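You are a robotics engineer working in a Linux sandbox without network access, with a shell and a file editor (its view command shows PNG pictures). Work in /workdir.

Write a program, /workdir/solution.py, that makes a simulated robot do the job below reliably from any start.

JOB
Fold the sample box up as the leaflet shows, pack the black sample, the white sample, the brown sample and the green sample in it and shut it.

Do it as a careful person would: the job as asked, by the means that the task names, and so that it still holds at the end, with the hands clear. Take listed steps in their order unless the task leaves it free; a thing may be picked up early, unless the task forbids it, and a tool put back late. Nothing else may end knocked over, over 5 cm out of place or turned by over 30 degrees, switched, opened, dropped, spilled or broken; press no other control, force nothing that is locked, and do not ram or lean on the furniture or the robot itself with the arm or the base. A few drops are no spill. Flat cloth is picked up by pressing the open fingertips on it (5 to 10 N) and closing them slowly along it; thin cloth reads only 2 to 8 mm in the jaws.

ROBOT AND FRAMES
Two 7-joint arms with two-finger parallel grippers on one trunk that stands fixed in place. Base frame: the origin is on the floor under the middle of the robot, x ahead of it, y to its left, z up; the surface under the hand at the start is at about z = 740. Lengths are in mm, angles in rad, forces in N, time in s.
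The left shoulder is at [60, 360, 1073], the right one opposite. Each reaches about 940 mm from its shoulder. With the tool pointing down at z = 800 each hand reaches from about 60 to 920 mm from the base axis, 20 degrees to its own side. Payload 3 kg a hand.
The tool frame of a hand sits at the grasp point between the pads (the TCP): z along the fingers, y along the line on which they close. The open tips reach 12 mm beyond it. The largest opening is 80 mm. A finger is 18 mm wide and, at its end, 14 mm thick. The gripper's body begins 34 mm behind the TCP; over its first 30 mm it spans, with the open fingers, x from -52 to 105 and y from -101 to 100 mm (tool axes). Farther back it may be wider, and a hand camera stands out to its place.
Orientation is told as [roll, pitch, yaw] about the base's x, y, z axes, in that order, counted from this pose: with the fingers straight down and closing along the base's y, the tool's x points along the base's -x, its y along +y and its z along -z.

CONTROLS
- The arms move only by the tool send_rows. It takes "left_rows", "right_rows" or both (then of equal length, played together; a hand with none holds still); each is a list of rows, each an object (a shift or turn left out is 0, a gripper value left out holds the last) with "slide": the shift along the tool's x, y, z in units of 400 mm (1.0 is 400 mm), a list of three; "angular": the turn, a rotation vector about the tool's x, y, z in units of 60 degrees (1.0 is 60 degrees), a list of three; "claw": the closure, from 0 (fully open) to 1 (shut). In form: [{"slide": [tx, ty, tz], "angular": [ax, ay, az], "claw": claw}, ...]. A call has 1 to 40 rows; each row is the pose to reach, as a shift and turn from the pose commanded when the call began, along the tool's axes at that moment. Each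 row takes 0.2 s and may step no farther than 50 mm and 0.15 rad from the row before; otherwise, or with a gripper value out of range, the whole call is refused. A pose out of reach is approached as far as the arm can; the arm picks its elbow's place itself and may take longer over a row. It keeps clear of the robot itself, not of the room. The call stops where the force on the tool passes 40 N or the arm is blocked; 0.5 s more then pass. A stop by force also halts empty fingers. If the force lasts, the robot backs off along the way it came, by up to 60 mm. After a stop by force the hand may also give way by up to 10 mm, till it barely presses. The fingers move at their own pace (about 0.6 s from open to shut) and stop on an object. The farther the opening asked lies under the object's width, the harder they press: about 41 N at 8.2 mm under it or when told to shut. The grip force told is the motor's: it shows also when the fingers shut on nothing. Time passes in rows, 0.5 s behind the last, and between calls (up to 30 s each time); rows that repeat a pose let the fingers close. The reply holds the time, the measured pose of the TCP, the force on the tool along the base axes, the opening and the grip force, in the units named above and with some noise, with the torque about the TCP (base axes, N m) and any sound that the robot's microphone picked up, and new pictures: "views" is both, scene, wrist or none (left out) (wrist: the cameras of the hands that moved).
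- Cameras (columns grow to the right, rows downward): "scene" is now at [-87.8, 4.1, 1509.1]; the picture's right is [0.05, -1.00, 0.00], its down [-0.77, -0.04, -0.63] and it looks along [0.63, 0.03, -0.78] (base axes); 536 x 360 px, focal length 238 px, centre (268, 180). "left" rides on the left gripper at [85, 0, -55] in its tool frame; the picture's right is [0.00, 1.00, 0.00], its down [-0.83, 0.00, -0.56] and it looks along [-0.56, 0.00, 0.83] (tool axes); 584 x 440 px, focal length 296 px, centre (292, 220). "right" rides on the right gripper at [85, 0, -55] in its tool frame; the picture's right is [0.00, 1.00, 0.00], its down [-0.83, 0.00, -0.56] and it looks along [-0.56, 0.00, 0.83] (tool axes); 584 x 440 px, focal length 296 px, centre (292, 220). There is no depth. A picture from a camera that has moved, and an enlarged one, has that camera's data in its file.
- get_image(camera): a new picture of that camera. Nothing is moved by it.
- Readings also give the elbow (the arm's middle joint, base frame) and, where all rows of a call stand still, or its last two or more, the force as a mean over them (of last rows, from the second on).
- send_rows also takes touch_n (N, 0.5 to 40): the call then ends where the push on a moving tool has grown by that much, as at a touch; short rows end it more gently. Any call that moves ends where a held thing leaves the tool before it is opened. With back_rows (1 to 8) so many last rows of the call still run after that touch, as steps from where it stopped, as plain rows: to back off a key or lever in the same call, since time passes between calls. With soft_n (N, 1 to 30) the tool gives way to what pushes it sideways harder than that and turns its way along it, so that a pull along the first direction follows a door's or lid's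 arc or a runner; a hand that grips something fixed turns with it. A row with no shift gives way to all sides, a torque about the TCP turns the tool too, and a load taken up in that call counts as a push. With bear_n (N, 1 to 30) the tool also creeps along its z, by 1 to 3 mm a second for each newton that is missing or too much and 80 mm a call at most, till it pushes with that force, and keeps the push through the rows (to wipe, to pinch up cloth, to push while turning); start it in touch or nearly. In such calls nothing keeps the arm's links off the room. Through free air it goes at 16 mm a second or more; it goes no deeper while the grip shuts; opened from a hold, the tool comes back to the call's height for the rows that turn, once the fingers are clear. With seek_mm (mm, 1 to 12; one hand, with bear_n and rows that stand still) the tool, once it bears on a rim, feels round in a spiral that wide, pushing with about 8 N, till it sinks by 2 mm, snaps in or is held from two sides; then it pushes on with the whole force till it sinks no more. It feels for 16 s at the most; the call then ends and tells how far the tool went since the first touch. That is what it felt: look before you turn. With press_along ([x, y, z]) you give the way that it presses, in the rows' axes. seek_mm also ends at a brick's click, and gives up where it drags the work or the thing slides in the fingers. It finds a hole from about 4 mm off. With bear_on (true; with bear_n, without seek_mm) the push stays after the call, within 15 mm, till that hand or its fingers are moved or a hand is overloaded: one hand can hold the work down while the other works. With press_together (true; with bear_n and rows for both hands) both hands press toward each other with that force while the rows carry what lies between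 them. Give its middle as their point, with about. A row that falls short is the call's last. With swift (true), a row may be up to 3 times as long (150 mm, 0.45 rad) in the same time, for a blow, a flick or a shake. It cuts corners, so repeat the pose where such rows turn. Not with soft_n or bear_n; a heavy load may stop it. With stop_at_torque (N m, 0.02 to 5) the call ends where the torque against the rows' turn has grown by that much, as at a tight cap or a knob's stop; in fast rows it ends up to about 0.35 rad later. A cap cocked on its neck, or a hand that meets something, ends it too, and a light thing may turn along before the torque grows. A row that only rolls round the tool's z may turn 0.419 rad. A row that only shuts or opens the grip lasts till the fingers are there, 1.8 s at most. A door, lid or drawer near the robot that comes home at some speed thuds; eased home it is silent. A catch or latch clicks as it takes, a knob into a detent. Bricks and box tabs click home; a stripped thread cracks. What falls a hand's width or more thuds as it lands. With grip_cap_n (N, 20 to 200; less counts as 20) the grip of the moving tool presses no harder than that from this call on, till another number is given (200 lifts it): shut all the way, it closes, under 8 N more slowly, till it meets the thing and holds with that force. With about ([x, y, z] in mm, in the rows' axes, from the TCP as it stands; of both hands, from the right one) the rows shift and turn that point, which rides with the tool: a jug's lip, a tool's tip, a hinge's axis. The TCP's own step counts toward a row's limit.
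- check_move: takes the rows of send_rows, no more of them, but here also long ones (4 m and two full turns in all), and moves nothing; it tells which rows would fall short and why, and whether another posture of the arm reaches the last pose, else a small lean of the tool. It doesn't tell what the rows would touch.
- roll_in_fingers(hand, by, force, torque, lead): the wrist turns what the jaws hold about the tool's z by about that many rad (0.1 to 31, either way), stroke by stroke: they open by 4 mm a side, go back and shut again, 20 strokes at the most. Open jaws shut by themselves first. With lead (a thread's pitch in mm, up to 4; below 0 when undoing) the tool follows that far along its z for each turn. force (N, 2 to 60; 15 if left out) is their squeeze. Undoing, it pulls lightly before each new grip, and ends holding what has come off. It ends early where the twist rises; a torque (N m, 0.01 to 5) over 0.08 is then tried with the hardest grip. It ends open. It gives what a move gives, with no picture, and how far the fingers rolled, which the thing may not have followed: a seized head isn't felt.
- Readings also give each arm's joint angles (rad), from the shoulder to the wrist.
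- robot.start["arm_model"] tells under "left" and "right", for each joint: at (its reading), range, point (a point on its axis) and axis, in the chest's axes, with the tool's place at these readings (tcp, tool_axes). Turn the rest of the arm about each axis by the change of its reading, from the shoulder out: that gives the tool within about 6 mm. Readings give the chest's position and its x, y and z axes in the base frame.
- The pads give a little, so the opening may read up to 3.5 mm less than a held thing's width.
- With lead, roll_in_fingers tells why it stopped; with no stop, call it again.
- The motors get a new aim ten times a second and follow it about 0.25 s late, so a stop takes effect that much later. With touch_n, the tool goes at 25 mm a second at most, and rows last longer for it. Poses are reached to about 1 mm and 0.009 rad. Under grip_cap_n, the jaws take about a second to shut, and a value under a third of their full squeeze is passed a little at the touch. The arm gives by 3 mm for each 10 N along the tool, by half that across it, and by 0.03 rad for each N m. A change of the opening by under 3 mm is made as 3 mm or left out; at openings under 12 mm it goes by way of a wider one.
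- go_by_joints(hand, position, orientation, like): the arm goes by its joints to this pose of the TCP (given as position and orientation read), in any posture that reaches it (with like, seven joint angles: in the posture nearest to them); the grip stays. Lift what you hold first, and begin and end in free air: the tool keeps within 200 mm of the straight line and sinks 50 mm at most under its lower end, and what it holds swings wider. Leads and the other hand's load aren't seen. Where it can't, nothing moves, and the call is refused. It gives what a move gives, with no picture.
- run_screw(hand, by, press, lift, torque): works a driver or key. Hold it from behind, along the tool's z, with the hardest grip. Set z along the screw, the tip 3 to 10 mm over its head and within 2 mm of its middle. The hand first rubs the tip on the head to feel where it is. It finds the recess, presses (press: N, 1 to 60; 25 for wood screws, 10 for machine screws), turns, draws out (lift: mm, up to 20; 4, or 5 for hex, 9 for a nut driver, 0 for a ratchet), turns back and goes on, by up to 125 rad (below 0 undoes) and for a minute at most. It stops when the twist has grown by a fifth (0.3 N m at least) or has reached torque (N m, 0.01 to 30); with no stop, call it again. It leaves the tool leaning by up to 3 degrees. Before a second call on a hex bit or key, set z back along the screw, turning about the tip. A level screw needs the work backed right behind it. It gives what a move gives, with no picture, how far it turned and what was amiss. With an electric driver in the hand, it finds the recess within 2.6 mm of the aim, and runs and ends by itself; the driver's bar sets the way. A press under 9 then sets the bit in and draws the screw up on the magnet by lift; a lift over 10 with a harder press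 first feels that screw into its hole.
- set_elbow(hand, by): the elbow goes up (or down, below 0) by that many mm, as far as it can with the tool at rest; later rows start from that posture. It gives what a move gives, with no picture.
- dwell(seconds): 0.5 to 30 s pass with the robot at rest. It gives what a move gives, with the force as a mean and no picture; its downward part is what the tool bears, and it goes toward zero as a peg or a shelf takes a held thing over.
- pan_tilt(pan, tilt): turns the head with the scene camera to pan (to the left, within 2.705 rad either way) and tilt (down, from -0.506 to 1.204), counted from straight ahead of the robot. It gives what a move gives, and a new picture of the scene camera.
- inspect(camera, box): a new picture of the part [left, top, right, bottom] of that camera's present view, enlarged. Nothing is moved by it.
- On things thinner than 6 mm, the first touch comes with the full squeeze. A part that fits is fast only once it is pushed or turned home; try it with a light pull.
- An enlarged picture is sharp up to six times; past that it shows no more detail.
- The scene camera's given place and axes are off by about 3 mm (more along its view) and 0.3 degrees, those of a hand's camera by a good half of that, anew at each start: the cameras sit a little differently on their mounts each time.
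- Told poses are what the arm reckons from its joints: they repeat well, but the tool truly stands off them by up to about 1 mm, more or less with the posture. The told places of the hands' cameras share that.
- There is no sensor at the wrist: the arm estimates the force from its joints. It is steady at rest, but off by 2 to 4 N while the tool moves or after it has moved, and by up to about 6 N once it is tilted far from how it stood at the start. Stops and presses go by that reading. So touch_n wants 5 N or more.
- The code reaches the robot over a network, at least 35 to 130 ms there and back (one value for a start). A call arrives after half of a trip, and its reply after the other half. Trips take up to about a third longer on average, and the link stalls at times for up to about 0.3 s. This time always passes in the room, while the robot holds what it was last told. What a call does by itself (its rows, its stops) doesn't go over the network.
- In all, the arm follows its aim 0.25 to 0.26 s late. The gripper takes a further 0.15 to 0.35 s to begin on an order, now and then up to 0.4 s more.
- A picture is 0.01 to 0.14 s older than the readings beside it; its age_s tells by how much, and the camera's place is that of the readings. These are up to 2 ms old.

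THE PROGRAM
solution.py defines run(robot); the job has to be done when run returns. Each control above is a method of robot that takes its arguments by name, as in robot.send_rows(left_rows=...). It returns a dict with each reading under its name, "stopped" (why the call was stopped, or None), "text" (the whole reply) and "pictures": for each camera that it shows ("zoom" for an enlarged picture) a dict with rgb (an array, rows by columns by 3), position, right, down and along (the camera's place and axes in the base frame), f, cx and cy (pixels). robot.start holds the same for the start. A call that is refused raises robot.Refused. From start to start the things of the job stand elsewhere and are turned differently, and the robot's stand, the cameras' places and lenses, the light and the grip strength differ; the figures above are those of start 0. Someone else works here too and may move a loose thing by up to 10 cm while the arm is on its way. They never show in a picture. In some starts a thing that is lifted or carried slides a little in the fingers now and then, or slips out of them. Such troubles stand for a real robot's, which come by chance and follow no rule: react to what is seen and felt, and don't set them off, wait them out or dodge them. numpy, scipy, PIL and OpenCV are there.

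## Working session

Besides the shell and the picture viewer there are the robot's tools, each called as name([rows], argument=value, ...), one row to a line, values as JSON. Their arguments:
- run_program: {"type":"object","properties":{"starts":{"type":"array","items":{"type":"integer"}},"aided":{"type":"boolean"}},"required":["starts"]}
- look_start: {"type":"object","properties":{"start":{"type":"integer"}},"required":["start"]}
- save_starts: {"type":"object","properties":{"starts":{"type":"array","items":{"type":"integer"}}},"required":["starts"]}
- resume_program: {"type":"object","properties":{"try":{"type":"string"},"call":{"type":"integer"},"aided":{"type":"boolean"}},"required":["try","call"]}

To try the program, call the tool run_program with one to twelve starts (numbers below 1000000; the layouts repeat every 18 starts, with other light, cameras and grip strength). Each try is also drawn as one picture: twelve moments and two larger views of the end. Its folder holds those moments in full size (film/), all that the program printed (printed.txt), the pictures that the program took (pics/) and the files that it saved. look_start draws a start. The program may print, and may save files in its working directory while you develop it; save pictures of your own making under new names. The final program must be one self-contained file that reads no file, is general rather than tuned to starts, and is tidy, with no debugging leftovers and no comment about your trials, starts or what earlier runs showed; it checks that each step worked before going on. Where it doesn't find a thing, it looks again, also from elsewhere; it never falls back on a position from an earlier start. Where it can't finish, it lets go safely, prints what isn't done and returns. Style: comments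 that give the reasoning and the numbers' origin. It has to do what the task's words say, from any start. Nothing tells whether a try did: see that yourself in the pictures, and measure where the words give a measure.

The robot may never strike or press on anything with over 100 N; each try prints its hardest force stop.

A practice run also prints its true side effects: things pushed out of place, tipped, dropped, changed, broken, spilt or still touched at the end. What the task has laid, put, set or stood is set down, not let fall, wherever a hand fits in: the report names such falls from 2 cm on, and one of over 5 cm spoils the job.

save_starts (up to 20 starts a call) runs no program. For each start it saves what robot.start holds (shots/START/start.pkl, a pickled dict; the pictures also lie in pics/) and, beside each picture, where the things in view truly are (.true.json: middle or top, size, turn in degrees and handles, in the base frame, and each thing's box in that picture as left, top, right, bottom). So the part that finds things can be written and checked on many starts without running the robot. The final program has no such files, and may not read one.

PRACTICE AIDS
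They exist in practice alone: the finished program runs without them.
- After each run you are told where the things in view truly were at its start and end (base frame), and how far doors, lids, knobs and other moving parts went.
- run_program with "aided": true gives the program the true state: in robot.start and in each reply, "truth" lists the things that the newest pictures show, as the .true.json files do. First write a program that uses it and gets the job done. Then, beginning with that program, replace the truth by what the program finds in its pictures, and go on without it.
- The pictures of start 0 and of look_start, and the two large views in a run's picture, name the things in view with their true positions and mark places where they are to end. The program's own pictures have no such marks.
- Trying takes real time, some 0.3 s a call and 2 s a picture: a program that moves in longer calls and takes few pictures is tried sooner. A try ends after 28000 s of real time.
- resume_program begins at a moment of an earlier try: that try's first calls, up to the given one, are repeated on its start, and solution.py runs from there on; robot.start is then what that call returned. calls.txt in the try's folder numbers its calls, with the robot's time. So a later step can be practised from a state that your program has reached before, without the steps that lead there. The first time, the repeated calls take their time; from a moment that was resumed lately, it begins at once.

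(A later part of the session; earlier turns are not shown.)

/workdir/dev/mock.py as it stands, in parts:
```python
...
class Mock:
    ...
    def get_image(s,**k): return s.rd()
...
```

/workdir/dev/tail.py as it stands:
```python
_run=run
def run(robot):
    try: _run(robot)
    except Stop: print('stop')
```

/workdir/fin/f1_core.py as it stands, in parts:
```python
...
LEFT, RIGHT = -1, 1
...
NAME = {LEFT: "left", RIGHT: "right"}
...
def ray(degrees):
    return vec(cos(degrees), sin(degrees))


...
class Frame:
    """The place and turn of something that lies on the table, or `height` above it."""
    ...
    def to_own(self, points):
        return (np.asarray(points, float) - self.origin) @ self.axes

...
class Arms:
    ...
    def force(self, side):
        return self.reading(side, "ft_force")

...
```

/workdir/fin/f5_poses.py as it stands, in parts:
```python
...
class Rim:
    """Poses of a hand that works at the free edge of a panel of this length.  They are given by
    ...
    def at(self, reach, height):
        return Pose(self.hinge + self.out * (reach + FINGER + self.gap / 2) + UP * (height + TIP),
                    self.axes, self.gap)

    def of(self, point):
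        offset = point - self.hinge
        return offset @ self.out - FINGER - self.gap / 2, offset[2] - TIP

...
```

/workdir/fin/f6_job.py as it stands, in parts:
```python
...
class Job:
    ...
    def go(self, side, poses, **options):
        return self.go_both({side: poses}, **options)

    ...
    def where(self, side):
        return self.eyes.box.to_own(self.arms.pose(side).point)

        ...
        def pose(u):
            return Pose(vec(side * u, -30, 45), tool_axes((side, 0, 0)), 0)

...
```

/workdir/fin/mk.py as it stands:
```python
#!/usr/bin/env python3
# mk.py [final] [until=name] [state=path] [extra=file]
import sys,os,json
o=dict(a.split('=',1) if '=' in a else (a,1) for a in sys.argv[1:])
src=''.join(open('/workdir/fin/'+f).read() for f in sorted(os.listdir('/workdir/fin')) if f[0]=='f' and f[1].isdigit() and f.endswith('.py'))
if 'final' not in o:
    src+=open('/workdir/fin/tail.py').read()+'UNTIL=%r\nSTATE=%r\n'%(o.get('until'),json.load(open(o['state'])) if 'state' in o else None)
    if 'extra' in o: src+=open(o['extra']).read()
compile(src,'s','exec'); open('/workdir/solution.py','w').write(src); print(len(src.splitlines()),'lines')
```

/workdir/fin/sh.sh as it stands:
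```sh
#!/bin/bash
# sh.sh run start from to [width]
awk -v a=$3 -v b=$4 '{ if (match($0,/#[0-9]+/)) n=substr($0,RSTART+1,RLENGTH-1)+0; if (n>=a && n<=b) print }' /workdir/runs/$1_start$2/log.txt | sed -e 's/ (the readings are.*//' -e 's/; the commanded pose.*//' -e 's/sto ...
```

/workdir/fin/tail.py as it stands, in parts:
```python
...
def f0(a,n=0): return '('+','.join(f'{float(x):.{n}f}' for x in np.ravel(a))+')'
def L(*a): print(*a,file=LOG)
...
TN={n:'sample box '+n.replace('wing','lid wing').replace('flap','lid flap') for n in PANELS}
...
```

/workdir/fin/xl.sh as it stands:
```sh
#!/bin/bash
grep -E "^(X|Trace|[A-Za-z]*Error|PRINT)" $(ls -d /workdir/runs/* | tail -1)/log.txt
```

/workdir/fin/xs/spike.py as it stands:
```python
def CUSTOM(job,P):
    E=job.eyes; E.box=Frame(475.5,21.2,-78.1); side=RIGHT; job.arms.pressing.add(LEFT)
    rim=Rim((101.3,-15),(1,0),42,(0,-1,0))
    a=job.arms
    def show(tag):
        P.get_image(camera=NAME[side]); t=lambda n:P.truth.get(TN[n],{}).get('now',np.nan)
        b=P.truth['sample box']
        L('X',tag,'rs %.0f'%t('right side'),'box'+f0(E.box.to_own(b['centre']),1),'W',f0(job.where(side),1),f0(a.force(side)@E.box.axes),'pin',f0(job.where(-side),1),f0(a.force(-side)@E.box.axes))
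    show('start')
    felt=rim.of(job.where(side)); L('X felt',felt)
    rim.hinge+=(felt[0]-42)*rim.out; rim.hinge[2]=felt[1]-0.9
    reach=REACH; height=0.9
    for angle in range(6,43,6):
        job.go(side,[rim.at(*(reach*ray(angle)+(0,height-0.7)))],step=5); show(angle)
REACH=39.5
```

```bash
cd /workdir/fin; ./mk.py state=/workdir/runs/101_start73/state_58.json extra=xs/spike.py; echo rc $?; ./sh.sh 101 73 58 86 230; cat tail.py | head -120
```

```text
2143 lines
rc 0
STEP #59 t=108 right side [right, left] room 46
  #60 114 19  L(-78.3,19.2,87.9) F(-1,0,-0) w0.0 R(137.3,-14.6,89.3) F(1,-1,0) w0.0  
 LOOK #63 p25 share (0.86) (475.5,21.2,-78.1) err (-0.5,-0.8,-0.1) ls 85/85, lfe -0/-9, lbe -10/-9
  #64 116 2  L(-78.4,18.8,59.5) F(-1,0,-0) w0.0  
  #65 118 9 {touch_n: 12} L(-78.9,19.2,18.7) F(-0,0,1) w0.0  
  #66 120 5  L(-78.9,19.4,15.1) F(-3,-1,9) w0.0  
  #67 122 7 {bear_n: 28, bear_on: True} L(-78.7,19.6,15.0) F(-8,-5,29) w0.0  
  #68 123 2  R(136.9,-15.1,62.4) F(0,-0,3) w0.0 pin29  
  #69 125 9 {touch_n: 12} R(136.6,-15.5,18.5) F(-0,1,1) w0.0 pin29  
  #70 127 6  R(137.0,-15.4,14.7) F(-0,1,5) w0.0 pin28  
  #71 129 6  R(165.3,-15.6,13.0) F(-1,1,1) w0.0 pin28  
  #72 130 1  R(162.4,-14.9,12.4) F(-1,1,1) w0.0 pin28  
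  #73 131 1  R(159.2,-15.8,13.0) F(-1,1,0) w0.0 pin28  
  #74 132 3  R(156.8,-15.4,12.1) F(3,-1,1) w0.0 pin28  
  #75 133 2  R(156.7,-15.4,12.2) F(5,-0,1) w0.0 pin28  
  #76 134 2  R(156.6,-15.4,12.2) F(7,-0,1) w0.0 pin28  
  #77 136 7  R(151.7,-15.1,30.5) F(-0,-1,-0) w0.0 pin-0 STOP row 7 (left hand): passed its limit at 73 N
PRINT #77 Trouble with the right side: row 7 (left hand): passed its limit at 73 N
  #78 138 5  R(151.6,-15.1,129.4) F(0,-0,-1) w0.0 pin-0  
  #79 139 4  L(-78.3,20.8,36.7) F(1,-0,-0) w0.0  
  #80 141 5  L(-79.4,20.1,129.3) F(-1,0,0) w0.0  
  #81 147 18  L(-543.0,36.8,189.1) F(0,1,0) w0.0 R(552.2,-194.6,191.8) F(-1,-0,1) w0.0  
  #82 148 go_by  {hand: right} L(-542.9,37.8,189.2) F(-1,2,1) w0.0 R(551.9,-193.6,190.0) F(-0,1,2) w0.0  
 LOOK #83 p26 share (0.94) (476.0,26.6,-78.8) err (-0.0,-0.4,0.2) ls 85/85, lfe -0/-9, lbe -10/-9, rs 11/1
 AROUND p28 leaflet (768,413,-88) (765,418,-90) board (496,-276,68) edge (289,100,0) samples bl(613,-319,73) wh(540,-292,66) br(467,-265,67) gr(394,-238,74) (2,1,1,2)
STEP #86 t=148 right side [right, left] room 48


# ======================================================= development harness
import pickle, base64, time, traceback, json
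LOG=open('log.txt','w',buffering=1)
JL=open('joints.txt','w',buffering=1)
def f0(a,n=0): return '('+','.join(f'{float(x):.{n}f}' for x in np.ravel(a))+')'
def L(*a): print(*a,file=LOG)
class Proxy:
    def __init__(s,r,n0=0):
        s.r=r; s.start=r.start; s.Refused=r.Refused; s.n=n0; s.truth={}; s.job=None; s.t=0; s.np=0; s.samples=[]; s.head=None
    def __getattr__(s,name):
        def call(**k):
            try: rep=getattr(s.r,name)(**k)
            except s.r.Refused as e:
                L('  REFUSED',name,str(e)[:300]); raise
            if name=='check_move': s.n+=1; return rep
            s.n+=1; s.t=rep.get('t',s.t)
            s.np+=len(rep.get('pictures') or {})
            T=rep.get('truth'); T=T.get('things') if isinstance(T,dict) else T
            if T and name in('inspect','get_image','pan_tilt'):
                for t in T:
                    if t['name']!='sample': s.truth[t['name']]=t
                s.samples=[t for t in T if t['name']=='sample']
            if name in('send_rows','dwell','go_by_joints','set_elbow'):
                JL.write('%d %s %s\n'%(s.n,f0(rep['left_joint angles'],3),f0(rep['right_joint angles'],3)))
                o={a:b for a,b in k.items() if not a.endswith('_rows') and a not in('like','position','orientation')}
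                hs=[h for h in('left','right') if h+'_rows' in k or name!='send_rows']; ph=[NAME[q] for q in (s.job.arms.pressing if s.job else ()) if NAME[q] not in hs]
                B=s.job.eyes.box if s.job else None
                d=' '.join('%s%s F%s w%.1f'%(h[0].upper(),f0(B.to_own(rep[h+'_position']+s.job.arms.offset[LEFT if h=='left' else RIGHT]) if B else rep[h+'_position'],1),f0(np.array(rep[h+'_ft_force'])@B.axes if B else rep[h+'_ft_force']),rep[h+'_gripper_width']) for h in hs)
                d+=''.join(' pin%.0f'%rep[h+'_ft_force'][2] for h in ph)
                n=len(k.get('left_rows') or k.get('right_rows') or [])
                extra=[l for l in rep['text'].splitlines() if l.startswith('heard') or 'reach' in l or 'short' in l]
                L('  #%d %.0f'%(s.n,s.t),name[:5],n or '',o or '',d,('STOP '+rep['stopped'][:110]) if rep['stopped'] else '',' '.join(extra)[:200])
            return rep
        return call
TN={n:'sample box '+n.replace('wing','lid wing').replace('flap','lid flap') for n in PANELS}
def short(n): return ''.join(w[0] for w in n.split()) if ' ' in n else n
def instrument(job,P):
    E=job.eyes; look=E.look; g=globals(); fit=g['fit_box']; last={}
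    def fit2(*a,**k):
        r=fit(*a,**k); last.setdefault('s',[]).append(r[2]); return r
    g['fit_box']=fit2
    def cmp():
        t=P.truth.get('sample box'); s=''
        if t: s='err '+f0(np.r_[E.box.place[:2]-t['centre'][:2],wrap(E.box.yaw-t['yaw'])],1)
        A=[]
        for n in PANELS:
            tr=P.truth.get(TN[n],{}).get('now')
            a=E.angles[n] if E.angles[n] is not None else np.nan
            if not abs(a)<=3 or (tr and abs(tr)>3): A.append('%s %.0f'%(short(n),a)+('/%.0f'%tr if tr is not None else ''))
        return f0(E.box.place,1)+' '+s+' '+', '.join(A)
    def look2(*a,**k):
        last['s']=[]; t=time.process_time()
        try: return look(*a,**k)
        finally: L(' LOOK #%d p%d'%(P.n,P.np),'share',f0(last['s'][1::2],2),cmp(),'cpu %.1f'%(time.process_time()-t))
    E.look=look2
    la=E.look_around
    def la2(c):
        t=time.process_time(); la(c); A=E.around; lf=P.truth.get('box leaflet')
        d=[min((np.hypot(*(v.place[:2]-q['centre'][:2])) for q in getattr(P,'samples',[])),default=-1) for v in A.samples.values()]
        L(' AROUND p%d leaflet'%P.np,f0(A.leaflet.place),f0(np.r_[lf['centre'][:2],lf['yaw']]) if lf else '','board',f0(A.board.place),'edge',f0(A.edge.place),'samples',' '.join(k[:2]+f0(v.place) for k,v in A.samples.items()),f0(d),'cpu %.1f'%(time.process_time()-t))
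    E.look_around=la2
    fs=g['find_sample']; si=E.sample_in; sc=[]
    def fs2(*a):
        r=fs(*a); sc.append(r); return r
    g['find_sample']=fs2
    def si2(view,colour,near,reach,heights):
        sc.clear(); r=si(view,colour,near,reach,heights)
        if view.camera!='scene' or reach>30 or not r or sc[0][1]<0.62:
            def er(f):
                if not P.samples: return ''
                q=min(P.samples,key=lambda q:np.hypot(*(f.place[:2]-q['centre'][:2]))); e=f.to_own(q['centre'])
                return 'err'+f0([e[0],e[1],wrap(f.yaw-q['yaw'],0,180)],1)+' z%.0f'%(q['centre'][2]-TABLE-10)
            L(' SAMPLE #%d p%d'%(P.n,P.np),colour,view.camera,'reach %.0f'%reach,' '.join('h%.0f %.2f %s %s'%(f.origin[2]-TABLE,s,f0(f.place),er(f)) for f,s in sc))
        return r
    E.sample_in=si2
    cal=job.calibrate
    def cal2():
        last['s']=[]; r=cal(); L(' CALIB',r,f0(last['s'][-1:],2),cmp(),{k:f0(v,2) for k,v in E.errors.items()}); return r
    job.calibrate=cal2
    mr=job.make_room
    def mr2():
        save(job,P); st=mr(); L('STEP #%d t=%.0f'%(P.n,P.t),st.name,[NAME[h] for h in st.hands],'room %.0f'%job.room_at(st,E.box),'elbows',f0(job.arms.reading(LEFT,'elbow')),f0(job.arms.reading(RIGHT,'elbow')))
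        if st.name==UNTIL: raise SystemExit
        return st
    job.make_room=mr2
    so=E.around.strike_off
    def so2(st,b): L('STRIKE #%d'%P.n,st.name,[NAME[h] for h in st.hands],f0(b.place)); so(st,b)
    E.around.strike_off=so2
    dr=job.drag
    def dr2(hand,grip,way):
        L('DRAG #%d'%P.n,NAME[hand],f0(grip.point),f0(way[0]),'->',f0(way[-1])); dr(hand,grip,way)
    job.drag=dr2
    lp=E.lid_print; pat={}
    def lp2(v,lid):
        r=lp(v,lid); c=v.camera
        if c not in pat or (lid==92 and pat[c]['last']==61): pat[c]=dict(v=r,s={})
        else:
            pat[c]['s'][lid]=np.vdot(pat[c]['v'],r)
            if lid==61: L('LID',c,{k:round(float(x),2) for k,x in sorted(pat[c]['s'].items(),key=lambda q:-q[1])[:4]},'seen %.2f'%(pat[c]['v']!=0).mean())
        pat[c]['last']=lid
        return r
    E.lid_print=lp2
    pr=print
    def print2(*a,**k):
        if 'file' not in k: pr('PRINT #%d'%P.n,*a,file=LOG)
        pr(*a,**k)
    g['print']=print2
def fr(f): return None if f is None else (*f.place,f.origin[2]-TABLE)
def save(job,P):
    E=job.eyes; A=E.around
    d=dict(box=fr(E.box),angles=E.angles,errors={k:list(v) for k,v in E.errors.items()},wood={k:list(v) for k,v in E.wood.items()},edge=fr(A.edge),leaflet=fr(A.leaflet),board=fr(A.board),samples={k:fr(v) for k,v in A.samples.items()},finished=sorted(job.finished),elbows={k:list(v) for k,v in job.elbows.items()},head=P.head,n=P.n)
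    json.dump(d,open('state_%d.json'%P.n,'w'),default=float)
def restore(job,d):
    E=job.eyes; A=E.around
    E.box=Frame(*d['box']); E.angles=d['angles']; E.wood={k:np.array(v) for k,v in d['wood'].items()} if isinstance(d['wood'],dict) else dict.fromkeys(('scene','right'),np.array(d['wood'])); job.finished=set(d['finished'])
    for k,v in d['errors'].items(): E.errors[k][:len(v)]=v
    job.arms.offset={s:vec(*E.errors[NAME[s]][6:],0) for s in SIDES}; job.arms.aim={s:job.arms.pose(s) for s in SIDES}
    A.edge,A.leaflet,A.board=(Frame(*d[k]) for k in('edge','leaflet','board')); A.samples={k:Frame(*v) for k,v in d['samples'].items()}
```

resume_program(try="101_start73", call=76, aided=true)

```text
start 73: the program ran to its end; ended at 143 s after 16 calls; force stops 0; side effects: sample box is still touched; sample box right side is still touched; picture: runs/102_start73/film.png
truly, at the start (base frame, mm): sample box middle [475.0, 21.0, 741.0], turned -78.0 degrees; sample middle [615.0, -318.0, 762.0], turned 73.0 degrees; sample box inside top [477.0, 21.0, 743.0], turned -78.0 degrees; sample middle [541.0, -292.0, 762.0], turned 66.0 degrees; sample middle [468.0, -265.0, 762.0], turned 68.0 degrees; sample middle [395.0, -239.0, 762.0], turned 75.0 degrees; sample box back wall middle [576.0, 43.0, 741.0], turned to -0.0 degrees (shut 90.0, open 0.0); sample box right back ear middle [601.0, -78.0, 741.0], turned to 0.0 degrees (shut 90.0, open 0.0); sample box right side middle [501.0, -99.0, 741.0], turned to 0.0 degrees (shut 90.0, open 0.0); sample board middle [505.0, -279.0, 746.0], turned 70.0 degrees; sample box left back ear middle [550.0, 163.0, 741.0], turned to 0.0 degrees (shut 90.0, open 0.0); sample box left side middle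 [449.0, 142.0, 741.0], turned to 0.0 degrees (shut 90.0, open 0.0); sample box lid middle [672.0, 63.0, 741.0], turned to 0.0 degrees (shut 90.0, open 0.0); sample box front wall middle [374.0, 0.0, 741.0], turned to -0.0 degrees (shut 90.0, open 0.0); sample box wall top middle [350.0, -6.0, 741.0], turned to -0.0 degrees (shut 90.0, open 0.0); sample box right lid wing middle [698.0, -47.0, 741.0], turned to 0.0 degrees (shut 90.0, open 0.0)
truly, at the end (base frame, mm): sample box middle [476.0, 22.0, 741.0], turned -78.0 degrees; sample middle [615.0, -318.0, 762.0], turned 73.0 degrees; sample box inside top [478.0, 22.0, 743.0], turned -78.0 degrees; sample middle [541.0, -292.0, 762.0], turned 66.0 degrees; sample middle [468.0, -265.0, 762.0], turned 68.0 degrees; sample middle [395.0, -239.0, 762.0], turned 75.0 degrees; sample box left side middle [455.0, 123.0, 763.0], turned to 85.3 degrees (shut 90.0, open 0.0); sample box right side middle [501.0, -94.0, 755.0], turned to 39.6 degrees (shut 90.0, open 0.0); sample box left back ear middle [554.0, 148.0, 763.0], turned to -8.6 degrees (shut 90.0, open 0.0); sample box right front ear middle [398.0, -115.0, 755.0], turned to 0.0 degrees (shut 90.0, open 0.0); sample box back wall middle [577.0, 43.0, 741.0], turned to 0.0 degrees (shut 90.0, open 0.0); sample box right back ear middle [601.0, -72.0, 755.0], turned to 0.0 degrees (shut 90.0, open 0.0); sample box left front ear middle [351.0, 105.0, 763.0], turned to -8.6 degrees (shut 90.0, open 0.0); sample box front wall middle [375.0, 1.0, 742.0], turned to 0.0 degrees (shut 90.0, open 0.0); sample board middle [505.0, -279.0, 746.0], turned 70.0 degrees; sample box wall top middle [351.0, -5.0, 742.0], turned to -0.0 degrees (shut 90.0, open 0.0)
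truly, parts that move: sample box back wall turns from 90 (shut) to 0 (open) degrees: -0 at the start, -0 to -0 on the way, 0 at the end; sample box right back ear turns from 90 (shut) to 0 (open) degrees: 0 at the start, 0 to 0 on the way, 0 at the end; sample box right side turns from 90 (shut) to 0 (open) degrees: 0 at the start, 0 to 39.6 on the way, 39.6 at the end; sample box left back ear turns from 90 (shut) to 0 (open) degrees: 0 at the start, -21.6 to 0 on the way, -8.6 at the end; sample box left side turns from 90 (shut) to 0 (open) degrees: 0 at the start, 0 to 143.7 on the way, 85.3 at the end; sample box lid turns from 90 (shut) to 0 (open) degrees: 0 at the start, 0 to 0 on the way, 0 at the end; sample box front wall turns from 90 (shut) to 0 (open) degrees: -0 at the start, -0 to -0 on the way, 0 at the end; sample box wall top turns from 90 (shut) to 0 (open) degrees: -0 at the start, -0 to -0 on the way, -0 at the end
```

```bash
cd /workdir/fin; ./xl.sh; cat f1_core.py
```

```text
X start rs -0 box(0.3,0.4,1.0) W (156.5,-15.4,12.1) (7,-0,1) pin (-78.4,19.9,14.9) (-7,-3,28)
X felt (np.float64(41.24433507633667), np.float64(0.10000000000002274))
X 6 rs 4 box(0.3,0.4,1.0) W (156.0,-15.2,14.9) (13,-1,-2) pin (-78.5,20.0,14.9) (-7,-3,27)
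X 12 rs 9 box(0.3,0.4,1.0) W (155.0,-15.4,18.9) (12,-1,-3) pin (-78.6,20.1,14.9) (-7,-3,28)
X 18 rs 14 box(-0.7,0.7,1.0) W (154.2,-15.3,22.0) (13,-1,-3) pin (-78.6,20.2,14.9) (-8,-3,28)
X 24 rs 20 box(-0.7,0.7,1.0) W (152.9,-15.3,26.4) (14,-1,-2) pin (-78.8,20.2,14.9) (-8,-2,28)
X 30 rs 26 box(-0.7,0.7,1.0) W (151.1,-15.4,30.7) (14,-1,-0) pin (-78.8,20.4,14.9) (-8,-2,28)
X 36 rs 33 box(-0.7,0.7,1.0) W (148.5,-15.3,35.6) (13,-2,0) pin (-78.8,20.4,14.9) (-8,-2,28)
X 42 rs 40 box(-0.7,0.7,1.0) W (145.9,-15.3,39.1) (13,-2,2) pin (-78.9,20.4,14.9) (-9,-2,29)
"""Fold the sample box, pack the four stone samples in it and shut it.

The box is a die-cut blank of 3 mm card that lies flat, inside up.  One hand pins it with shut
fingertips while the other bends a panel; card springs back, so each crease is bent well past
the angle at which it is to stay.  Every step starts from a fresh look, is checked by camera,
touch or ear, and is tried again if it failed.  Where the leaflet or the sample board leaves a
hand no room, the blank is first slid to a better place by one of its side walls.

Lengths are in mm and angles in degrees.  The box's own frame has its origin on the table under
the middle of the floor, u to the right, v toward the lid and z up.
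"""
import contextlib
import itertools
import math
import re
from collections import Counter, namedtuple

import cv2
import numpy as np
from scipy.ndimage import uniform_filter1d
from scipy.sparse import csr_matrix
from scipy.sparse.csgraph import dijkstra
from scipy.spatial import cKDTree
from scipy.spatial.transform import Rotation

TABLE = 740.0
LEFT, RIGHT = -1, 1
SIDES = (LEFT, RIGHT)
NAME = {LEFT: "left", RIGHT: "right"}


class Trouble(Exception):
    """A step did not go as it should."""


class OutOfReach(Trouble):
    """An arm was stopped by its joints' ends, the robot's body or the other arm."""


# --------------------------------------------------------------------------- geometry

def vec(*values):
    return np.array(values, float)


def sin(degrees):
    return np.sin(np.radians(degrees))


def cos(degrees):
    return np.cos(np.radians(degrees))


def ray(degrees):
    return vec(cos(degrees), sin(degrees))


def polar(point):
    return math.hypot(*point[:2]), math.degrees(math.atan2(point[1], point[0]))


def wrap(degrees, middle=0.0, period=360.0):
    return (degrees - middle + period / 2) % period + middle - period / 2


def turned(axis, degrees):
    return Rotation.from_rotvec(np.radians(degrees) * np.asarray(axis, float)).as_matrix()


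UP = vec(0, 0, 1)
FINGERS_DOWN = np.diag([-1.0, 1.0, -1.0])

# A hand's pose: TCP, tool axes as columns, and the opening of the jaws (None leaves it).
Pose = namedtuple("Pose", "point axes gap", defaults=(None,))


def tool_axes(camera_side, fingers=(0, 0, -1)):
    """Tool axes from the way the fingers point and the side on which the hand's camera is."""
    z = vec(*fingers) / np.linalg.norm(fingers)
    x = vec(*camera_side) - z * np.dot(camera_side, z)
    x /= np.linalg.norm(x)
    return np.column_stack([x, np.cross(z, x), z])


class Frame:
    """The place and turn of something that lies on the table, or `height` above it."""

    def __init__(self, x, y, yaw, height=0.0):
        self.place = vec(x, y, yaw)
        self.origin = vec(x, y, TABLE + height)
        self.yaw = float(yaw)
        self.axes = turned(UP, yaw)

    def to_base(self, points):
        return self.origin + np.asarray(points, float) @ self.axes.T

    def to_own(self, points):
        return (np.asarray(points, float) - self.origin) @ self.axes

    def pose(self, own):
        return Pose(self.to_base(own.point), self.axes @ own.axes, own.gap)

    def distance(self, other, radius=150):
        """About how far a point at this radius moves between the two frames."""
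        turn = np.radians(wrap(self.yaw - other.yaw))
        return np.linalg.norm(self.origin - other.origin) + radius * abs(turn)


def placed(points, places):
    """Own points of a thing (n, 3) in the base frame for each of its places (m, 3): (m, n, 3)."""
    x, y, yaw = (np.asarray(places, np.float32)[:, i, None] for i in range(3))
    u, v, z = np.asarray(points, np.float32).T[:3]
    c, s = cos(yaw), sin(yaw)
    return np.stack([x + c * u - s * v, y + s * u + c * v, 0 * x + z + TABLE], -1)


def grid(*ranges):
    return np.stack(np.meshgrid(*ranges, indexing="ij"), -1).reshape(-1, len(ranges))


def in_parts(score, places):
    """Score many places a few thousand at a time, to spare memory."""
    return np.concatenate([score(places[i:i + 3000]) for i in range(0, len(places), 3000)])


def span(half, step):
    return np.arange(-(half // step), half // step + 1) * step


# --------------------------------------------------------------------------- the arms

def hand_yaw(side, axes):
    """The hand's yaw, counted within the wrist's range (about 70 +- 160 toward its own side)."""
    return wrap(np.degrees(math.atan2(-axes[1, 0], -axes[0, 0])), 70 * side)


def pointing_down(yaw):
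    return turned(UP, yaw) @ FINGERS_DOWN


def in_step(ways):
    """Make the hands' ways equally long: the one that is done first waits."""
    longest = max(map(len, ways.values()))
    return {side: way + way[-1:] * (longest - len(way)) for side, way in ways.items()}


def cut_up(starts, ways, step, turn):
    """Cut the hands' ways (of equal length) into poses at most `step` mm and `turn` rad apart."""
    poses, now = {side: [] for side in ways}, starts
    for goals in zip(*ways.values()):
        goals = dict(zip(ways, goals))
        shifts = {side: goals[side].point - now[side].point for side in ways}
        turns = {side: Rotation.from_matrix(now[side].axes.T @ goals[side].axes).as_rotvec()
                 for side in ways}
        count = max(1, *(math.ceil(max(np.linalg.norm(shifts[side]) / step,
                                       np.linalg.norm(turns[side]) / turn) - 1e-6)
                         for side in ways))
        for side in ways:
            for share in np.arange(1, count + 1) / count:
                part = Rotation.from_rotvec(turns[side] * share).as_matrix()
                poses[side].append(Pose(now[side].point + shifts[side] * share,
                                        now[side].axes @ part, goals[side].gap))
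        now = goals
    return poses


class Arms:
    """Turns lists of poses in the base frame into rows, and keeps the robot's last reply."""

    def __init__(self, robot):
        self.robot = robot
        self.reply = robot.start
        self.offset = dict.fromkeys(SIDES, np.zeros(3))     # of the true TCP from the reckoned one
        self.aim = {side: self.pose(side) for side in SIDES}
        self.pressing = set()
        self.clicks = 0

    def reading(self, side, what):
        return np.array(self.reply[f"{NAME[side]}_{what}"], float)

    def pose(self, side):
        turn = Rotation.from_euler("xyz", self.reading(side, "orientation"))
        return Pose(self.reading(side, "position") + self.offset[side],
                    turn.as_matrix() @ FINGERS_DOWN)

    def force(self, side):
        return self.reading(side, "ft_force")

    def opening(self, side):
        return float(self.reading(side, "gripper_width"))

    def holds_sample(self, side):
        return abs(self.opening(side) - SAMPLE[1]) < 5 and self.reading(side, "finger_force") > 8

    def note(self, reply, reset=()):
        self.reply = reply
        for line in reply["text"].splitlines():
            if line.startswith("heard"):
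                self.clicks += line.count("click")
        for side in reset:
            self.aim[side] = self.pose(side)

    def wait(self, seconds):
        self.note(self.robot.dwell(seconds=seconds))

    def row(self, side, pose):
        start = self.aim[side]
        turn = Rotation.from_matrix(start.axes.T @ pose.axes).as_rotvec(degrees=True)
        row = {"slide": ((pose.point - start.point) @ start.axes / 400).tolist(),
               "angular": (turn / 60).tolist()}
        if pose.gap is not None:
            row["claw"] = float(np.clip(1 - pose.gap / 80, 0, 1))
        return row

    def move(self, ways, step=45, turn=0.145, hold=0, holding=False, **options):
        """Follow the ways {hand: poses}, at most `step` mm and `turn` rad a row, and rest `hold`
        rows at the end.  Tells whether a touch (option touch_n) ended the move early."""
        poses = {side: way + way[-1:] * hold
                 for side, way in cut_up(self.aim, ways, step, turn).items()}
        done, total, restarts = 0, len(next(iter(poses.values()))), 0
        while done < total:
            part = {side: way[done:done + 40] for side, way in poses.items()}
            rows = {f"{NAME[side]}_rows": [self.row(side, pose) for pose in way]
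                    for side, way in part.items()}
            reply = self.robot.send_rows(**rows, **options)
            why = reply["stopped"] or ""
            short = "out of reach" in reply["text"]
            self.aim.update({side: way[-1] for side, way in part.items()})
            self.note(reply, SIDES if why else ways if short or "bear_n" in options else ())
            if "left the tool" in why and not holding and restarts < 8:
                # Card that slides between open fingers counts as held and lost: just go on.
                restarts += 1
                done += int(re.search(r"row (\d+)", why).group(1)) - 1
            elif "as much as was asked" in why:
                return True
            elif why:
                raise Trouble(why)
            elif short and any(np.linalg.norm(self.aim[side].point - way[-1].point) > 4
                               for side, way in part.items()):
                raise OutOfReach("a hand cannot reach its place")
            else:
                done += 40
        return False

    def set_gap(self, side, gap, **options):
        self.move({side: [self.aim[side]._replace(gap=gap)]}, hold=2, **options)

    def can_follow(self, ways):
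        rows = {f"{NAME[side]}_rows": [self.row(side, pose) for pose in way]
                for side, way in ways.items()}
        return "fall short" not in self.robot.check_move(**rows)["text"]

    def lag(self, side):
        """By how much friction or a load keeps the hand off its aim; to be added to the next."""
        return np.clip(self.aim[side].point - self.pose(side).point, -4, 4)

    def bear(self, side, newtons):
        self.move({side: [self.aim[side]]}, hold=6, bear_n=newtons, bear_on=True)
        self.pressing.add(side)

    def ease_off(self):
        """Lift the hands that press.  The push may have crept, so the pose is read anew."""
        while self.pressing:
            side = self.pressing.pop()
            point, axes, _ = self.aim[side]
            self.move({side: [Pose(point + 22 * UP, axes)]}, step=6)
            self.aim[side] = self.pose(side)

    def by_joints(self, side, point, yaw, like):
        self.note(self.robot.go_by_joints(hand=NAME[side], position=list(map(float, point)),
                                          orientation=[0, 0, math.radians(yaw)],
                                          like=list(map(float, like))), [side])
```

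```bash
cd /workdir/runs/101_start73; sed -n 70,80p calls.txt | cut -c1-900; cd /workdir/fin; ./sh.sh 101 76 335 350 230; sed -n 330,440p f6_job.py
```

```text
70 127.2 s send_rows
71 129.0 s send_rows
72 129.8 s send_rows
73 130.7 s send_rows
74 132.1 s send_rows
75 133.1 s send_rows
76 134.2 s send_rows
77 136.1 s send_rows
78 137.8 s send_rows
79 139.2 s send_rows
80 140.8 s send_rows
  #335 588 9 {touch_n: 12} R(78.8,240.0,17.2) F(1,-1,3) w0.0  
  #336 589 4  R(79.0,239.8,15.0) F(2,-1,6) w0.0  
  #337 590 2  R(79.0,240.0,15.0) F(2,-2,8) w0.0  
  #338 592 7 {bear_n: 28, bear_on: True} R(78.6,240.8,14.8) F(4,-10,28) w0.0  
  #339 594 2  L(-126.8,185.1,61.3) F(-0,-0,0) w0.0 pin28  
  #340 597 9 {touch_n: 12} L(-126.5,185.1,18.9) F(0,-0,1) w0.0 pin28  
  #341 598 6  L(-126.6,185.5,15.1) F(-1,0,7) w0.0 pin27  
  #342 600 6  L(-155.0,185.7,12.9) F(0,-1,1) w0.0 pin27  
  #343 601 1  L(-152.0,185.3,12.8) F(1,-0,-0) w0.0 pin27  
  #344 602 1  L(-149.0,184.8,12.7) F(-0,-1,1) w0.0 pin28  
  #345 603 3  L(-146.7,185.4,13.3) F(-7,-2,4) w0.0 pin27  
  #346 605 7  L(-141.6,184.9,31.5) F(-12,-2,-2) w0.0 pin28  
  #347 606 5  L(-141.9,185.6,29.3) F(0,-1,-0) w0.0 pin2 STOP row 3 (right hand): passed its limit at 40 N
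PRINT #347 Trouble with the left wing: row 3 (right hand): passed its limit at 40 N
  #348 609 6  L(-141.6,185.7,130.5) F(-0,1,0) w0.0 pin4  
  #349 610 4  R(80.3,243.1,36.7) F(-1,1,2) w0.0  
  #350 612 5  R(80.3,243.1,129.7) F(-2,-0,1) w0.0  
        turning = grid(middle[:1], middle[1:2], np.arange(0, 360, 20))
        for height in (140, 200, 260, 310):
            spheres = hand_spheres(Pose(height * UP, FINGERS_DOWN))
            if self.eyes.around.gap(spheres, turning).min() > 2 * AMPLE:
                break
        return Pose(middle + height * UP, pointing_down(yaw), 0)

    # ----------------------------------------------------------------- the order of work

    def steps_left(self):
        """For each step that is still to do, the ways to do it, the preferred one first."""
        flat = [side for side in SIDES if f"{NAME[side]} side" not in self.finished]
        sides = [self.side_step(side, side, v) for v in (-15, -45, 20) for side in flat]
        if len(flat) == 2:
            # The flat blank offers no hold, so one side must go up however the blank is turned,
            # by the hand that is nearer to it.
            nearer = -1 if sin(self.eyes.box.yaw) > 0 else 1
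            sides = [self.side_step(side, nearer * side, v)._replace(yaws=ANY_YAW)
                     for v in (-15, -45, 20) for side in flat]
        steps = [sides, [self.ears_step(RIGHT)], [self.ears_step(LEFT)],
                 [self.front_step(RIGHT), self.front_step(LEFT)],
                 [self.flap_step(RIGHT), self.flap_step(LEFT)],
                 [self.wing_step(RIGHT)], [self.wing_step(LEFT)],
                 [self.pack_step(colour) for colour in self.unpacked()[:1]], [self.shut_step()]]
        return [choices for choices in steps if choices and choices[0].name not in self.finished]

    def unpacked(self):
        return [colour for colour in COLOURS if f"{colour} sample" not in self.finished]

    def do(self):
        failures = Counter()
        while self.steps_left():
            name = self.steps_left()[0][0].name
            try:
                self.park()
                # A step that broke off has left its panels at some angle.
                self.eyes.look(scan=self.busy_with.bends if self.busy_with else ())
                self.eyes.look_around(self.unpacked())
                self.busy_with = self.make_room()
                self.busy_with.work()
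                self.finished.add(self.busy_with.name)
                self.busy_with = None
            except (Trouble, self.robot.Refused) as trouble:
                failures[name] += 1
                print(f"Trouble with the {name}: {trouble}")
                if failures[name] > 4:
                    raise Trouble(f"the {name} failed five times") from trouble
                if isinstance(trouble, OutOfReach) and self.busy_with:
                    self.eyes.around.strike_off(self.busy_with, self.eyes.box)
                self.let_go()
        self.park()

    def let_go(self):
        """Free the hands after a step that broke off.  One that pins goes last: without it, a bent
        panel would push the box away from the other."""
        for side in sorted(SIDES, key=lambda side: side in self.arms.pressing):
            with contextlib.suppress(Trouble):
                if side in self.arms.pressing:
                    self.arms.ease_off()
                elif self.arms.holds_sample(side):
                    self.set_down(side, self.arms.aim[side], TABLE + GRIP_HEIGHT - 3)
                elif 1 < self.arms.opening(side) < 36:
                    # Card between the jaws would be lifted along.
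                    self.arms.set_gap(side, self.arms.opening(side) + 21)
                # Half bent panels may stand higher than the walls.
                self.lift(side, 130)

    # ----------------------------------------------------------------- sliding the box

    def make_room(self):
        """Slide the box until the next step has room, and return that step."""
        eyes = self.eyes
        for wanted in (ENOUGH, ENOUGH, ENOUGH - SLIP, 0, -np.inf):
            steps = self.steps_left()
            if len(self.unpacked()) < len(COLOURS):
                wanted = min(wanted, -SLIP)
            step = self.vet(steps[0], eyes.box)
            # A sample that is not where it was may lie in the way of the box.
            astray = step.name.endswith("sample") and self.unpacked()[0] not in eyes.around.samples
            if self.room_at(step, eyes.box) >= wanted or astray or not self.slide(steps):
                break
            self.park()
            eyes.look(loose=self.standing_sides())
        if self.room_at(step, eyes.box) < -ENOUGH:
            raise Trouble("there is no room for the hands")
        return step

    def room_at(self, step, box):
        return self.eyes.around.room_for(step, box.place[None])[0]

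    def vet(self, choices, box):
        """The best way to do a step with the box there."""
        while True:
            step = max(choices, key=lambda one: min(self.room_at(one, box), AMPLE))
            if self.room_at(step, box) < 1 - SLIP or all(self.arms_manage(part, box)
                                                         for part in (step, step.then) if part):
                return step
            self.eyes.around.strike_off(step, box)

    def arms_manage(self, step, box):
        """Ask the robot if the parked arms can do a step there, even with each 5 mm closer."""
        hands = {side: [box.pose(pose) for pose in poses] for side, poses in step.hands.items()}
        if len(hands) == 2:
            across = (hands[RIGHT][-1].point - hands[LEFT][-1].point) * (1, 1, 0)
            across *= 5 / np.linalg.norm(across)
            hands = {side: [pose._replace(point=pose.point - side * across) for pose in poses]
                     for side, poses in hands.items()}
        ways = self.ways_out({side: raised(hands[side][0], TABLE + HOVER) for side in hands})
        return self.arms.can_follow(in_step({side: ways[side] + hands[side] for side in hands}))

    def standing_sides(self):
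```

```bash
cd /workdir/fin; cat > xs/spike.py <<'E'
def CUSTOM(job,P):
    E=job.eyes; E.box=Frame(475.5,21.2,-78.1); side=RIGHT; job.arms.pressing.add(LEFT)
    rim=Rim((101.3,-15),(1,0),42,(0,-1,0))
    a=job.arms
    def show(tag):
        P.get_image(camera=NAME[side]); t=lambda n:P.truth.get(TN[n],{}).get('now',np.nan)
        b=P.truth['sample box']
        L('X',tag,'rs %.0f'%t('right side'),'box'+f0(E.box.to_own(b['centre']),1),'W',f0(job.where(side),1),f0(a.force(side)@E.box.axes),'pin',f0(job.where(-side),1),f0(a.force(-side)@E.box.axes))
    felt=rim.of(job.where(side)); L('X felt',felt)
    rim.hinge+=(felt[0]-42)*rim.out; rim.hinge[2]=felt[1]-0.9
    reach=REACH; height=1.2
    a.aim[side]=a.aim[side]._replace(point=E.box.pose(rim.at(reach,height)).point)
    try: job.go(side,[rim.at(*(reach*ray(angle)+(0,height-0.7))) for angle in range(6,43,6)],step=5)
    except Trouble as e: L('X',e)
    show('end')
REACH=37.3
E
./mk.py state=/workdir/runs/101_start73/state_58.json extra=xs/spike.py; echo rc $?; grep -n "class Rim" -A45 f5_poses.py; grep -n "def pin_pose" -A12 f5_poses.py; grep -n "def pin(" -A22 f6_job.py; grep -n "def lower(" -A22 f6_job.py
```

```text
2144 lines
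rc 0
24:class Rim:
25-    """Poses of a hand that works at the free edge of a panel of this length.  They are given by
26-    the fingertip's lower corner on the hinge's side: how far out from the hinge, and how high."""
27-
28-    def __init__(self, hinge, out, length, camera_side, gap=0):
29-        self.hinge, self.out, self.length = vec(*hinge, 0), vec(*out, 0), length
30-        self.axes, self.gap = tool_axes(camera_side), gap
31-
32-    def at(self, reach, height):
33-        return Pose(self.hinge + self.out * (reach + FINGER + self.gap / 2) + UP * (height + TIP),
34-                    self.axes, self.gap)
35-
36-    def of(self, point):
37-        offset = point - self.hinge
38-        return offset @ self.out - FINGER - self.gap / 2, offset[2] - TIP
39-
40-    def on_back(self, angle):
41-        """The corner on the panel's outer face, 9 from its edge, with the panel at this angle."""
42-        return self.at(*((self.length - 9) * ray(angle) + CARD / 2 * (ray(angle - 90) + (0, 1))))
43-
44-    def extremes(self):
45-        return [self.at(self.length + 9, 1), self.at(self.length - 20, 1), self.on_back(150)]
46-
47-
48-def ear_pose(side, end, angle):
49-    """The finger behind an ear of a standing side (end 1: at the back), bent to this angle.  Past
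50-    a quarter turn the finger's other corner takes over, nearer the hinge."""
51-    radius, corner = np.interp(angle, (70, 110), (42, 28)), np.interp(angle, (70, 110), (1, -1))
52-    touch = vec(102.5, 78) + radius * ray(angle + 90) + CARD / 2 * ray(angle)
53-    u, v = touch + (HALF_WIDTH * corner, FINGER)
54-    return Pose(vec(side * u, end * v, 38), tool_axes((side, 0, 0)), 0)
55-
56-
57-def wall_pose(rim, where, lean, offset, gap):
58-    """The open hand at the front wall, leaning toward the robot.  The point of the fingertips'
59-    plane that lies `offset` behind their middle is at `where` (out from the hinge, up)."""
60-    fingers, outward = -ray(90 - lean), ray(-lean)
61-    reach, height = vec(*where) - TIP * fingers + offset * outward
62-    return Pose(rim.hinge + reach * rim.out + height * UP,
63-                tool_axes(rim.axes[:, 0], fingers[0] * rim.out + fingers[1] * UP), gap)
64-
65-
66-def wall_end(wall, rest, along):
67-    """A point on the inner wall's outer face, with the front wall at the angle `wall` and the two
68-    creases of the wall's top bent by `rest` together; the first of them takes 5/6 of that."""
69-    return (vec(0, CARD / 2) + 43 * ray(wall) + 7 * ray(wall + rest * 5 / 6)
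19:def pin_pose(u, v, camera_side):
20-    """Shut fingertips just above the card, to hold it down with their flat ends."""
21-    return Pose(vec(u, v, TIP + 8), tool_axes(camera_side), 0)
22-
23-
24-class Rim:
25-    """Poses of a hand that works at the free edge of a panel of this length.  They are given by
26-    the fingertip's lower corner on the hinge's side: how far out from the hinge, and how high."""
27-
28-    def __init__(self, hinge, out, length, camera_side, gap=0):
29-        self.hinge, self.out, self.length = vec(*hinge, 0), vec(*out, 0), length
30-        self.axes, self.gap = tool_axes(camera_side), gap
31-
271:    def pin(self, side, pose):
272-        """Hold the card down, hard enough that it does not slide while a crease is bent."""
273-        self.lower(side, pose)
274-        # The arm may stand 3 mm off what it was told, and pressing has to begin in touch.
275-        idle, depth = self.arms.force(side)[2], self.where(side)[2] - (TIP + CARD - 2)
276-        for _ in range(4):
277-            self.go(side, [pose._replace(point=pose.point - depth * UP)], step=1.2)
278-            if self.arms.force(side)[2] - idle > 4:
279-                return self.arms.bear(side, 28)
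280-            depth += 1.5
281-        raise Trouble("the card was not felt under the fingers")
282-
283-    # ----------------------------------------------------------------- getting ready
284-
285-    def get_ready(self):
286-        self.arms.move({side: [own_side_pose(side, 440, 340, 280, 60)] for side in SIDES})
287-        for side in SIDES:
288-            self.take_posture(side)
289-        for pan, tilt in ((0.15, 0.87), (0.3, 0.8), (-0.1, 0.95)):
290-            self.eyes.turn_head(pan, tilt)
291-            try:
292-                self.eyes.find_blank()
293-                self.eyes.look_around(COLOURS)
265:    def lower(self, side, pose):
266-        """Go over a pose and down to it, feeling the way from the walls' height on."""
267-        self.lift(side, 70)
268-        self.go(side, [raised(pose, 70), raised(pose, 62)], step=30)
269-        self.go_freely(side, [pose])
270-
271-    def pin(self, side, pose):
272-        """Hold the card down, hard enough that it does not slide while a crease is bent."""
273-        self.lower(side, pose)
274-        # The arm may stand 3 mm off what it was told, and pressing has to begin in touch.
275-        idle, depth = self.arms.force(side)[2], self.where(side)[2] - (TIP + CARD - 2)
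276-        for _ in range(4):
277-            self.go(side, [pose._replace(point=pose.point - depth * UP)], step=1.2)
278-            if self.arms.force(side)[2] - idle > 4:
279-                return self.arms.bear(side, 28)
280-            depth += 1.5
281-        raise Trouble("the card was not felt under the fingers")
282-
283-    # ----------------------------------------------------------------- getting ready
284-
285-    def get_ready(self):
286-        self.arms.move({side: [own_side_pose(side, 440, 340, 280, 60)] for side in SIDES})
287-        for side in SIDES:
```

resume_program(try="101_start73", call=76, aided=true)

```text
start 73: the program ran to its end; ended at 138 s after 3 calls; force stops 0; side effects: sample box is still touched; sample box right side is still touched; picture: runs/103_start73/film.png
truly, at the start (base frame, mm): sample box middle [475.0, 21.0, 741.0], turned -78.0 degrees; sample middle [615.0, -318.0, 762.0], turned 73.0 degrees; sample box inside top [477.0, 21.0, 743.0], turned -78.0 degrees; sample middle [541.0, -292.0, 762.0], turned 66.0 degrees; sample middle [468.0, -265.0, 762.0], turned 68.0 degrees; sample middle [395.0, -239.0, 762.0], turned 75.0 degrees; sample box back wall middle [576.0, 43.0, 741.0], turned to -0.0 degrees (shut 90.0, open 0.0); sample box right back ear middle [601.0, -78.0, 741.0], turned to 0.0 degrees (shut 90.0, open 0.0); sample box right side middle [501.0, -99.0, 741.0], turned to 0.0 degrees (shut 90.0, open 0.0); sample board middle [505.0, -279.0, 746.0], turned 70.0 degrees; sample box left back ear middle [550.0, 163.0, 741.0], turned to 0.0 degrees (shut 90.0, open 0.0); sample box left side middle [449.0, 142.0, 741.0], turned to 0.0 degrees (shut 90.0, open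 0.0); sample box lid middle [672.0, 63.0, 741.0], turned to 0.0 degrees (shut 90.0, open 0.0); sample box front wall middle [374.0, 0.0, 741.0], turned to -0.0 degrees (shut 90.0, open 0.0); sample box wall top middle [350.0, -6.0, 741.0], turned to -0.0 degrees (shut 90.0, open 0.0); sample box right lid wing middle [698.0, -47.0, 741.0], turned to 0.0 degrees (shut 90.0, open 0.0)
truly, at the end (base frame, mm): sample box middle [476.0, 21.0, 741.0], turned -78.0 degrees; sample box inside top [478.0, 22.0, 743.0], turned -78.0 degrees; sample middle [468.0, -265.0, 762.0], turned 68.0 degrees; sample middle [395.0, -239.0, 762.0], turned 75.0 degrees; sample box left side middle [455.0, 122.0, 763.0], turned to 85.3 degrees (shut 90.0, open 0.0); sample box right side middle [501.0, -95.0, 754.0], turned to 35.1 degrees (shut 90.0, open 0.0); sample box left back ear middle [554.0, 147.0, 763.0], turned to -8.6 degrees (shut 90.0, open 0.0); sample box right front ear middle [398.0, -117.0, 754.0], turned to 0.0 degrees (shut 90.0, open 0.0); sample box back wall middle [577.0, 43.0, 741.0], turned to 0.0 degrees (shut 90.0, open 0.0); sample box right back ear middle [601.0, -74.0, 754.0], turned to 0.0 degrees (shut 90.0, open 0.0); sample box left front ear middle [351.0, 104.0, 763.0], turned to -8.6 degrees (shut 90.0, open 0.0); sample box front wall middle [375.0, 0.0, 742.0], turned to 0.0 degrees (shut 90.0, open 0.0); sample board middle [505.0, -279.0, 746.0], turned 70.0 degrees; sample box wall top middle [351.0, -5.0, 742.0], turned to -0.0 degrees (shut 90.0, open 0.0); sample box inner wall middle [327.0, -10.0, 742.0], turned to -0.0 degrees (shut 90.0, open 0.0); sample box lid middle [673.0, 63.0, 742.0], turned to -0.0 degrees (shut 90.0, open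 0.0)
truly, parts that move: sample box back wall turns from 90 (shut) to 0 (open) degrees: -0 at the start, -0 to -0 on the way, 0 at the end; sample box right back ear turns from 90 (shut) to 0 (open) degrees: 0 at the start, 0 to 0 on the way, 0 at the end; sample box right side turns from 90 (shut) to 0 (open) degrees: 0 at the start, 0 to 35.1 on the way, 35.1 at the end; sample box left back ear turns from 90 (shut) to 0 (open) degrees: 0 at the start, -8.6 to 0 on the way, -8.6 at the end; sample box left side turns from 90 (shut) to 0 (open) degrees: 0 at the start, 0 to 85.3 on the way, 85.3 at the end; sample box lid turns from 90 (shut) to 0 (open) degrees: 0 at the start, 0 to 0 on the way, -0 at the end; sample box front wall turns from 90 (shut) to 0 (open) degrees: -0 at the start, -0 to -0 on the way, 0 at the end; sample box wall top turns from 90 (shut) to 0 (open) degrees: -0 at the start, -0 to -0 on the way, -0 at the end
```

```bash
cd /workdir/fin; ./xl.sh; cat ../runs/103_start73/log.txt | cut -c1-250
```

```text
X felt (np.float64(41.24433507633667), np.float64(0.10000000000002274))
X end rs 35 box(0.3,0.4,1.0) W (148.6,-15.4,36.4) (12,-1,1) pin (-78.5,20.0,14.9) (-7,-3,28)
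X felt (np.float64(41.24433507633667), np.float64(0.10000000000002274))
  #60 137 send_ 7  R(148.6,-15.4,36.4) F(12,-1,1) w0.0 pin28  
X end rs 35 box(0.3,0.4,1.0) W (148.6,-15.4,36.4) (12,-1,1) pin (-78.5,20.0,14.9) (-7,-3,28)
END #61 t=137 real=7 ['left side']
```

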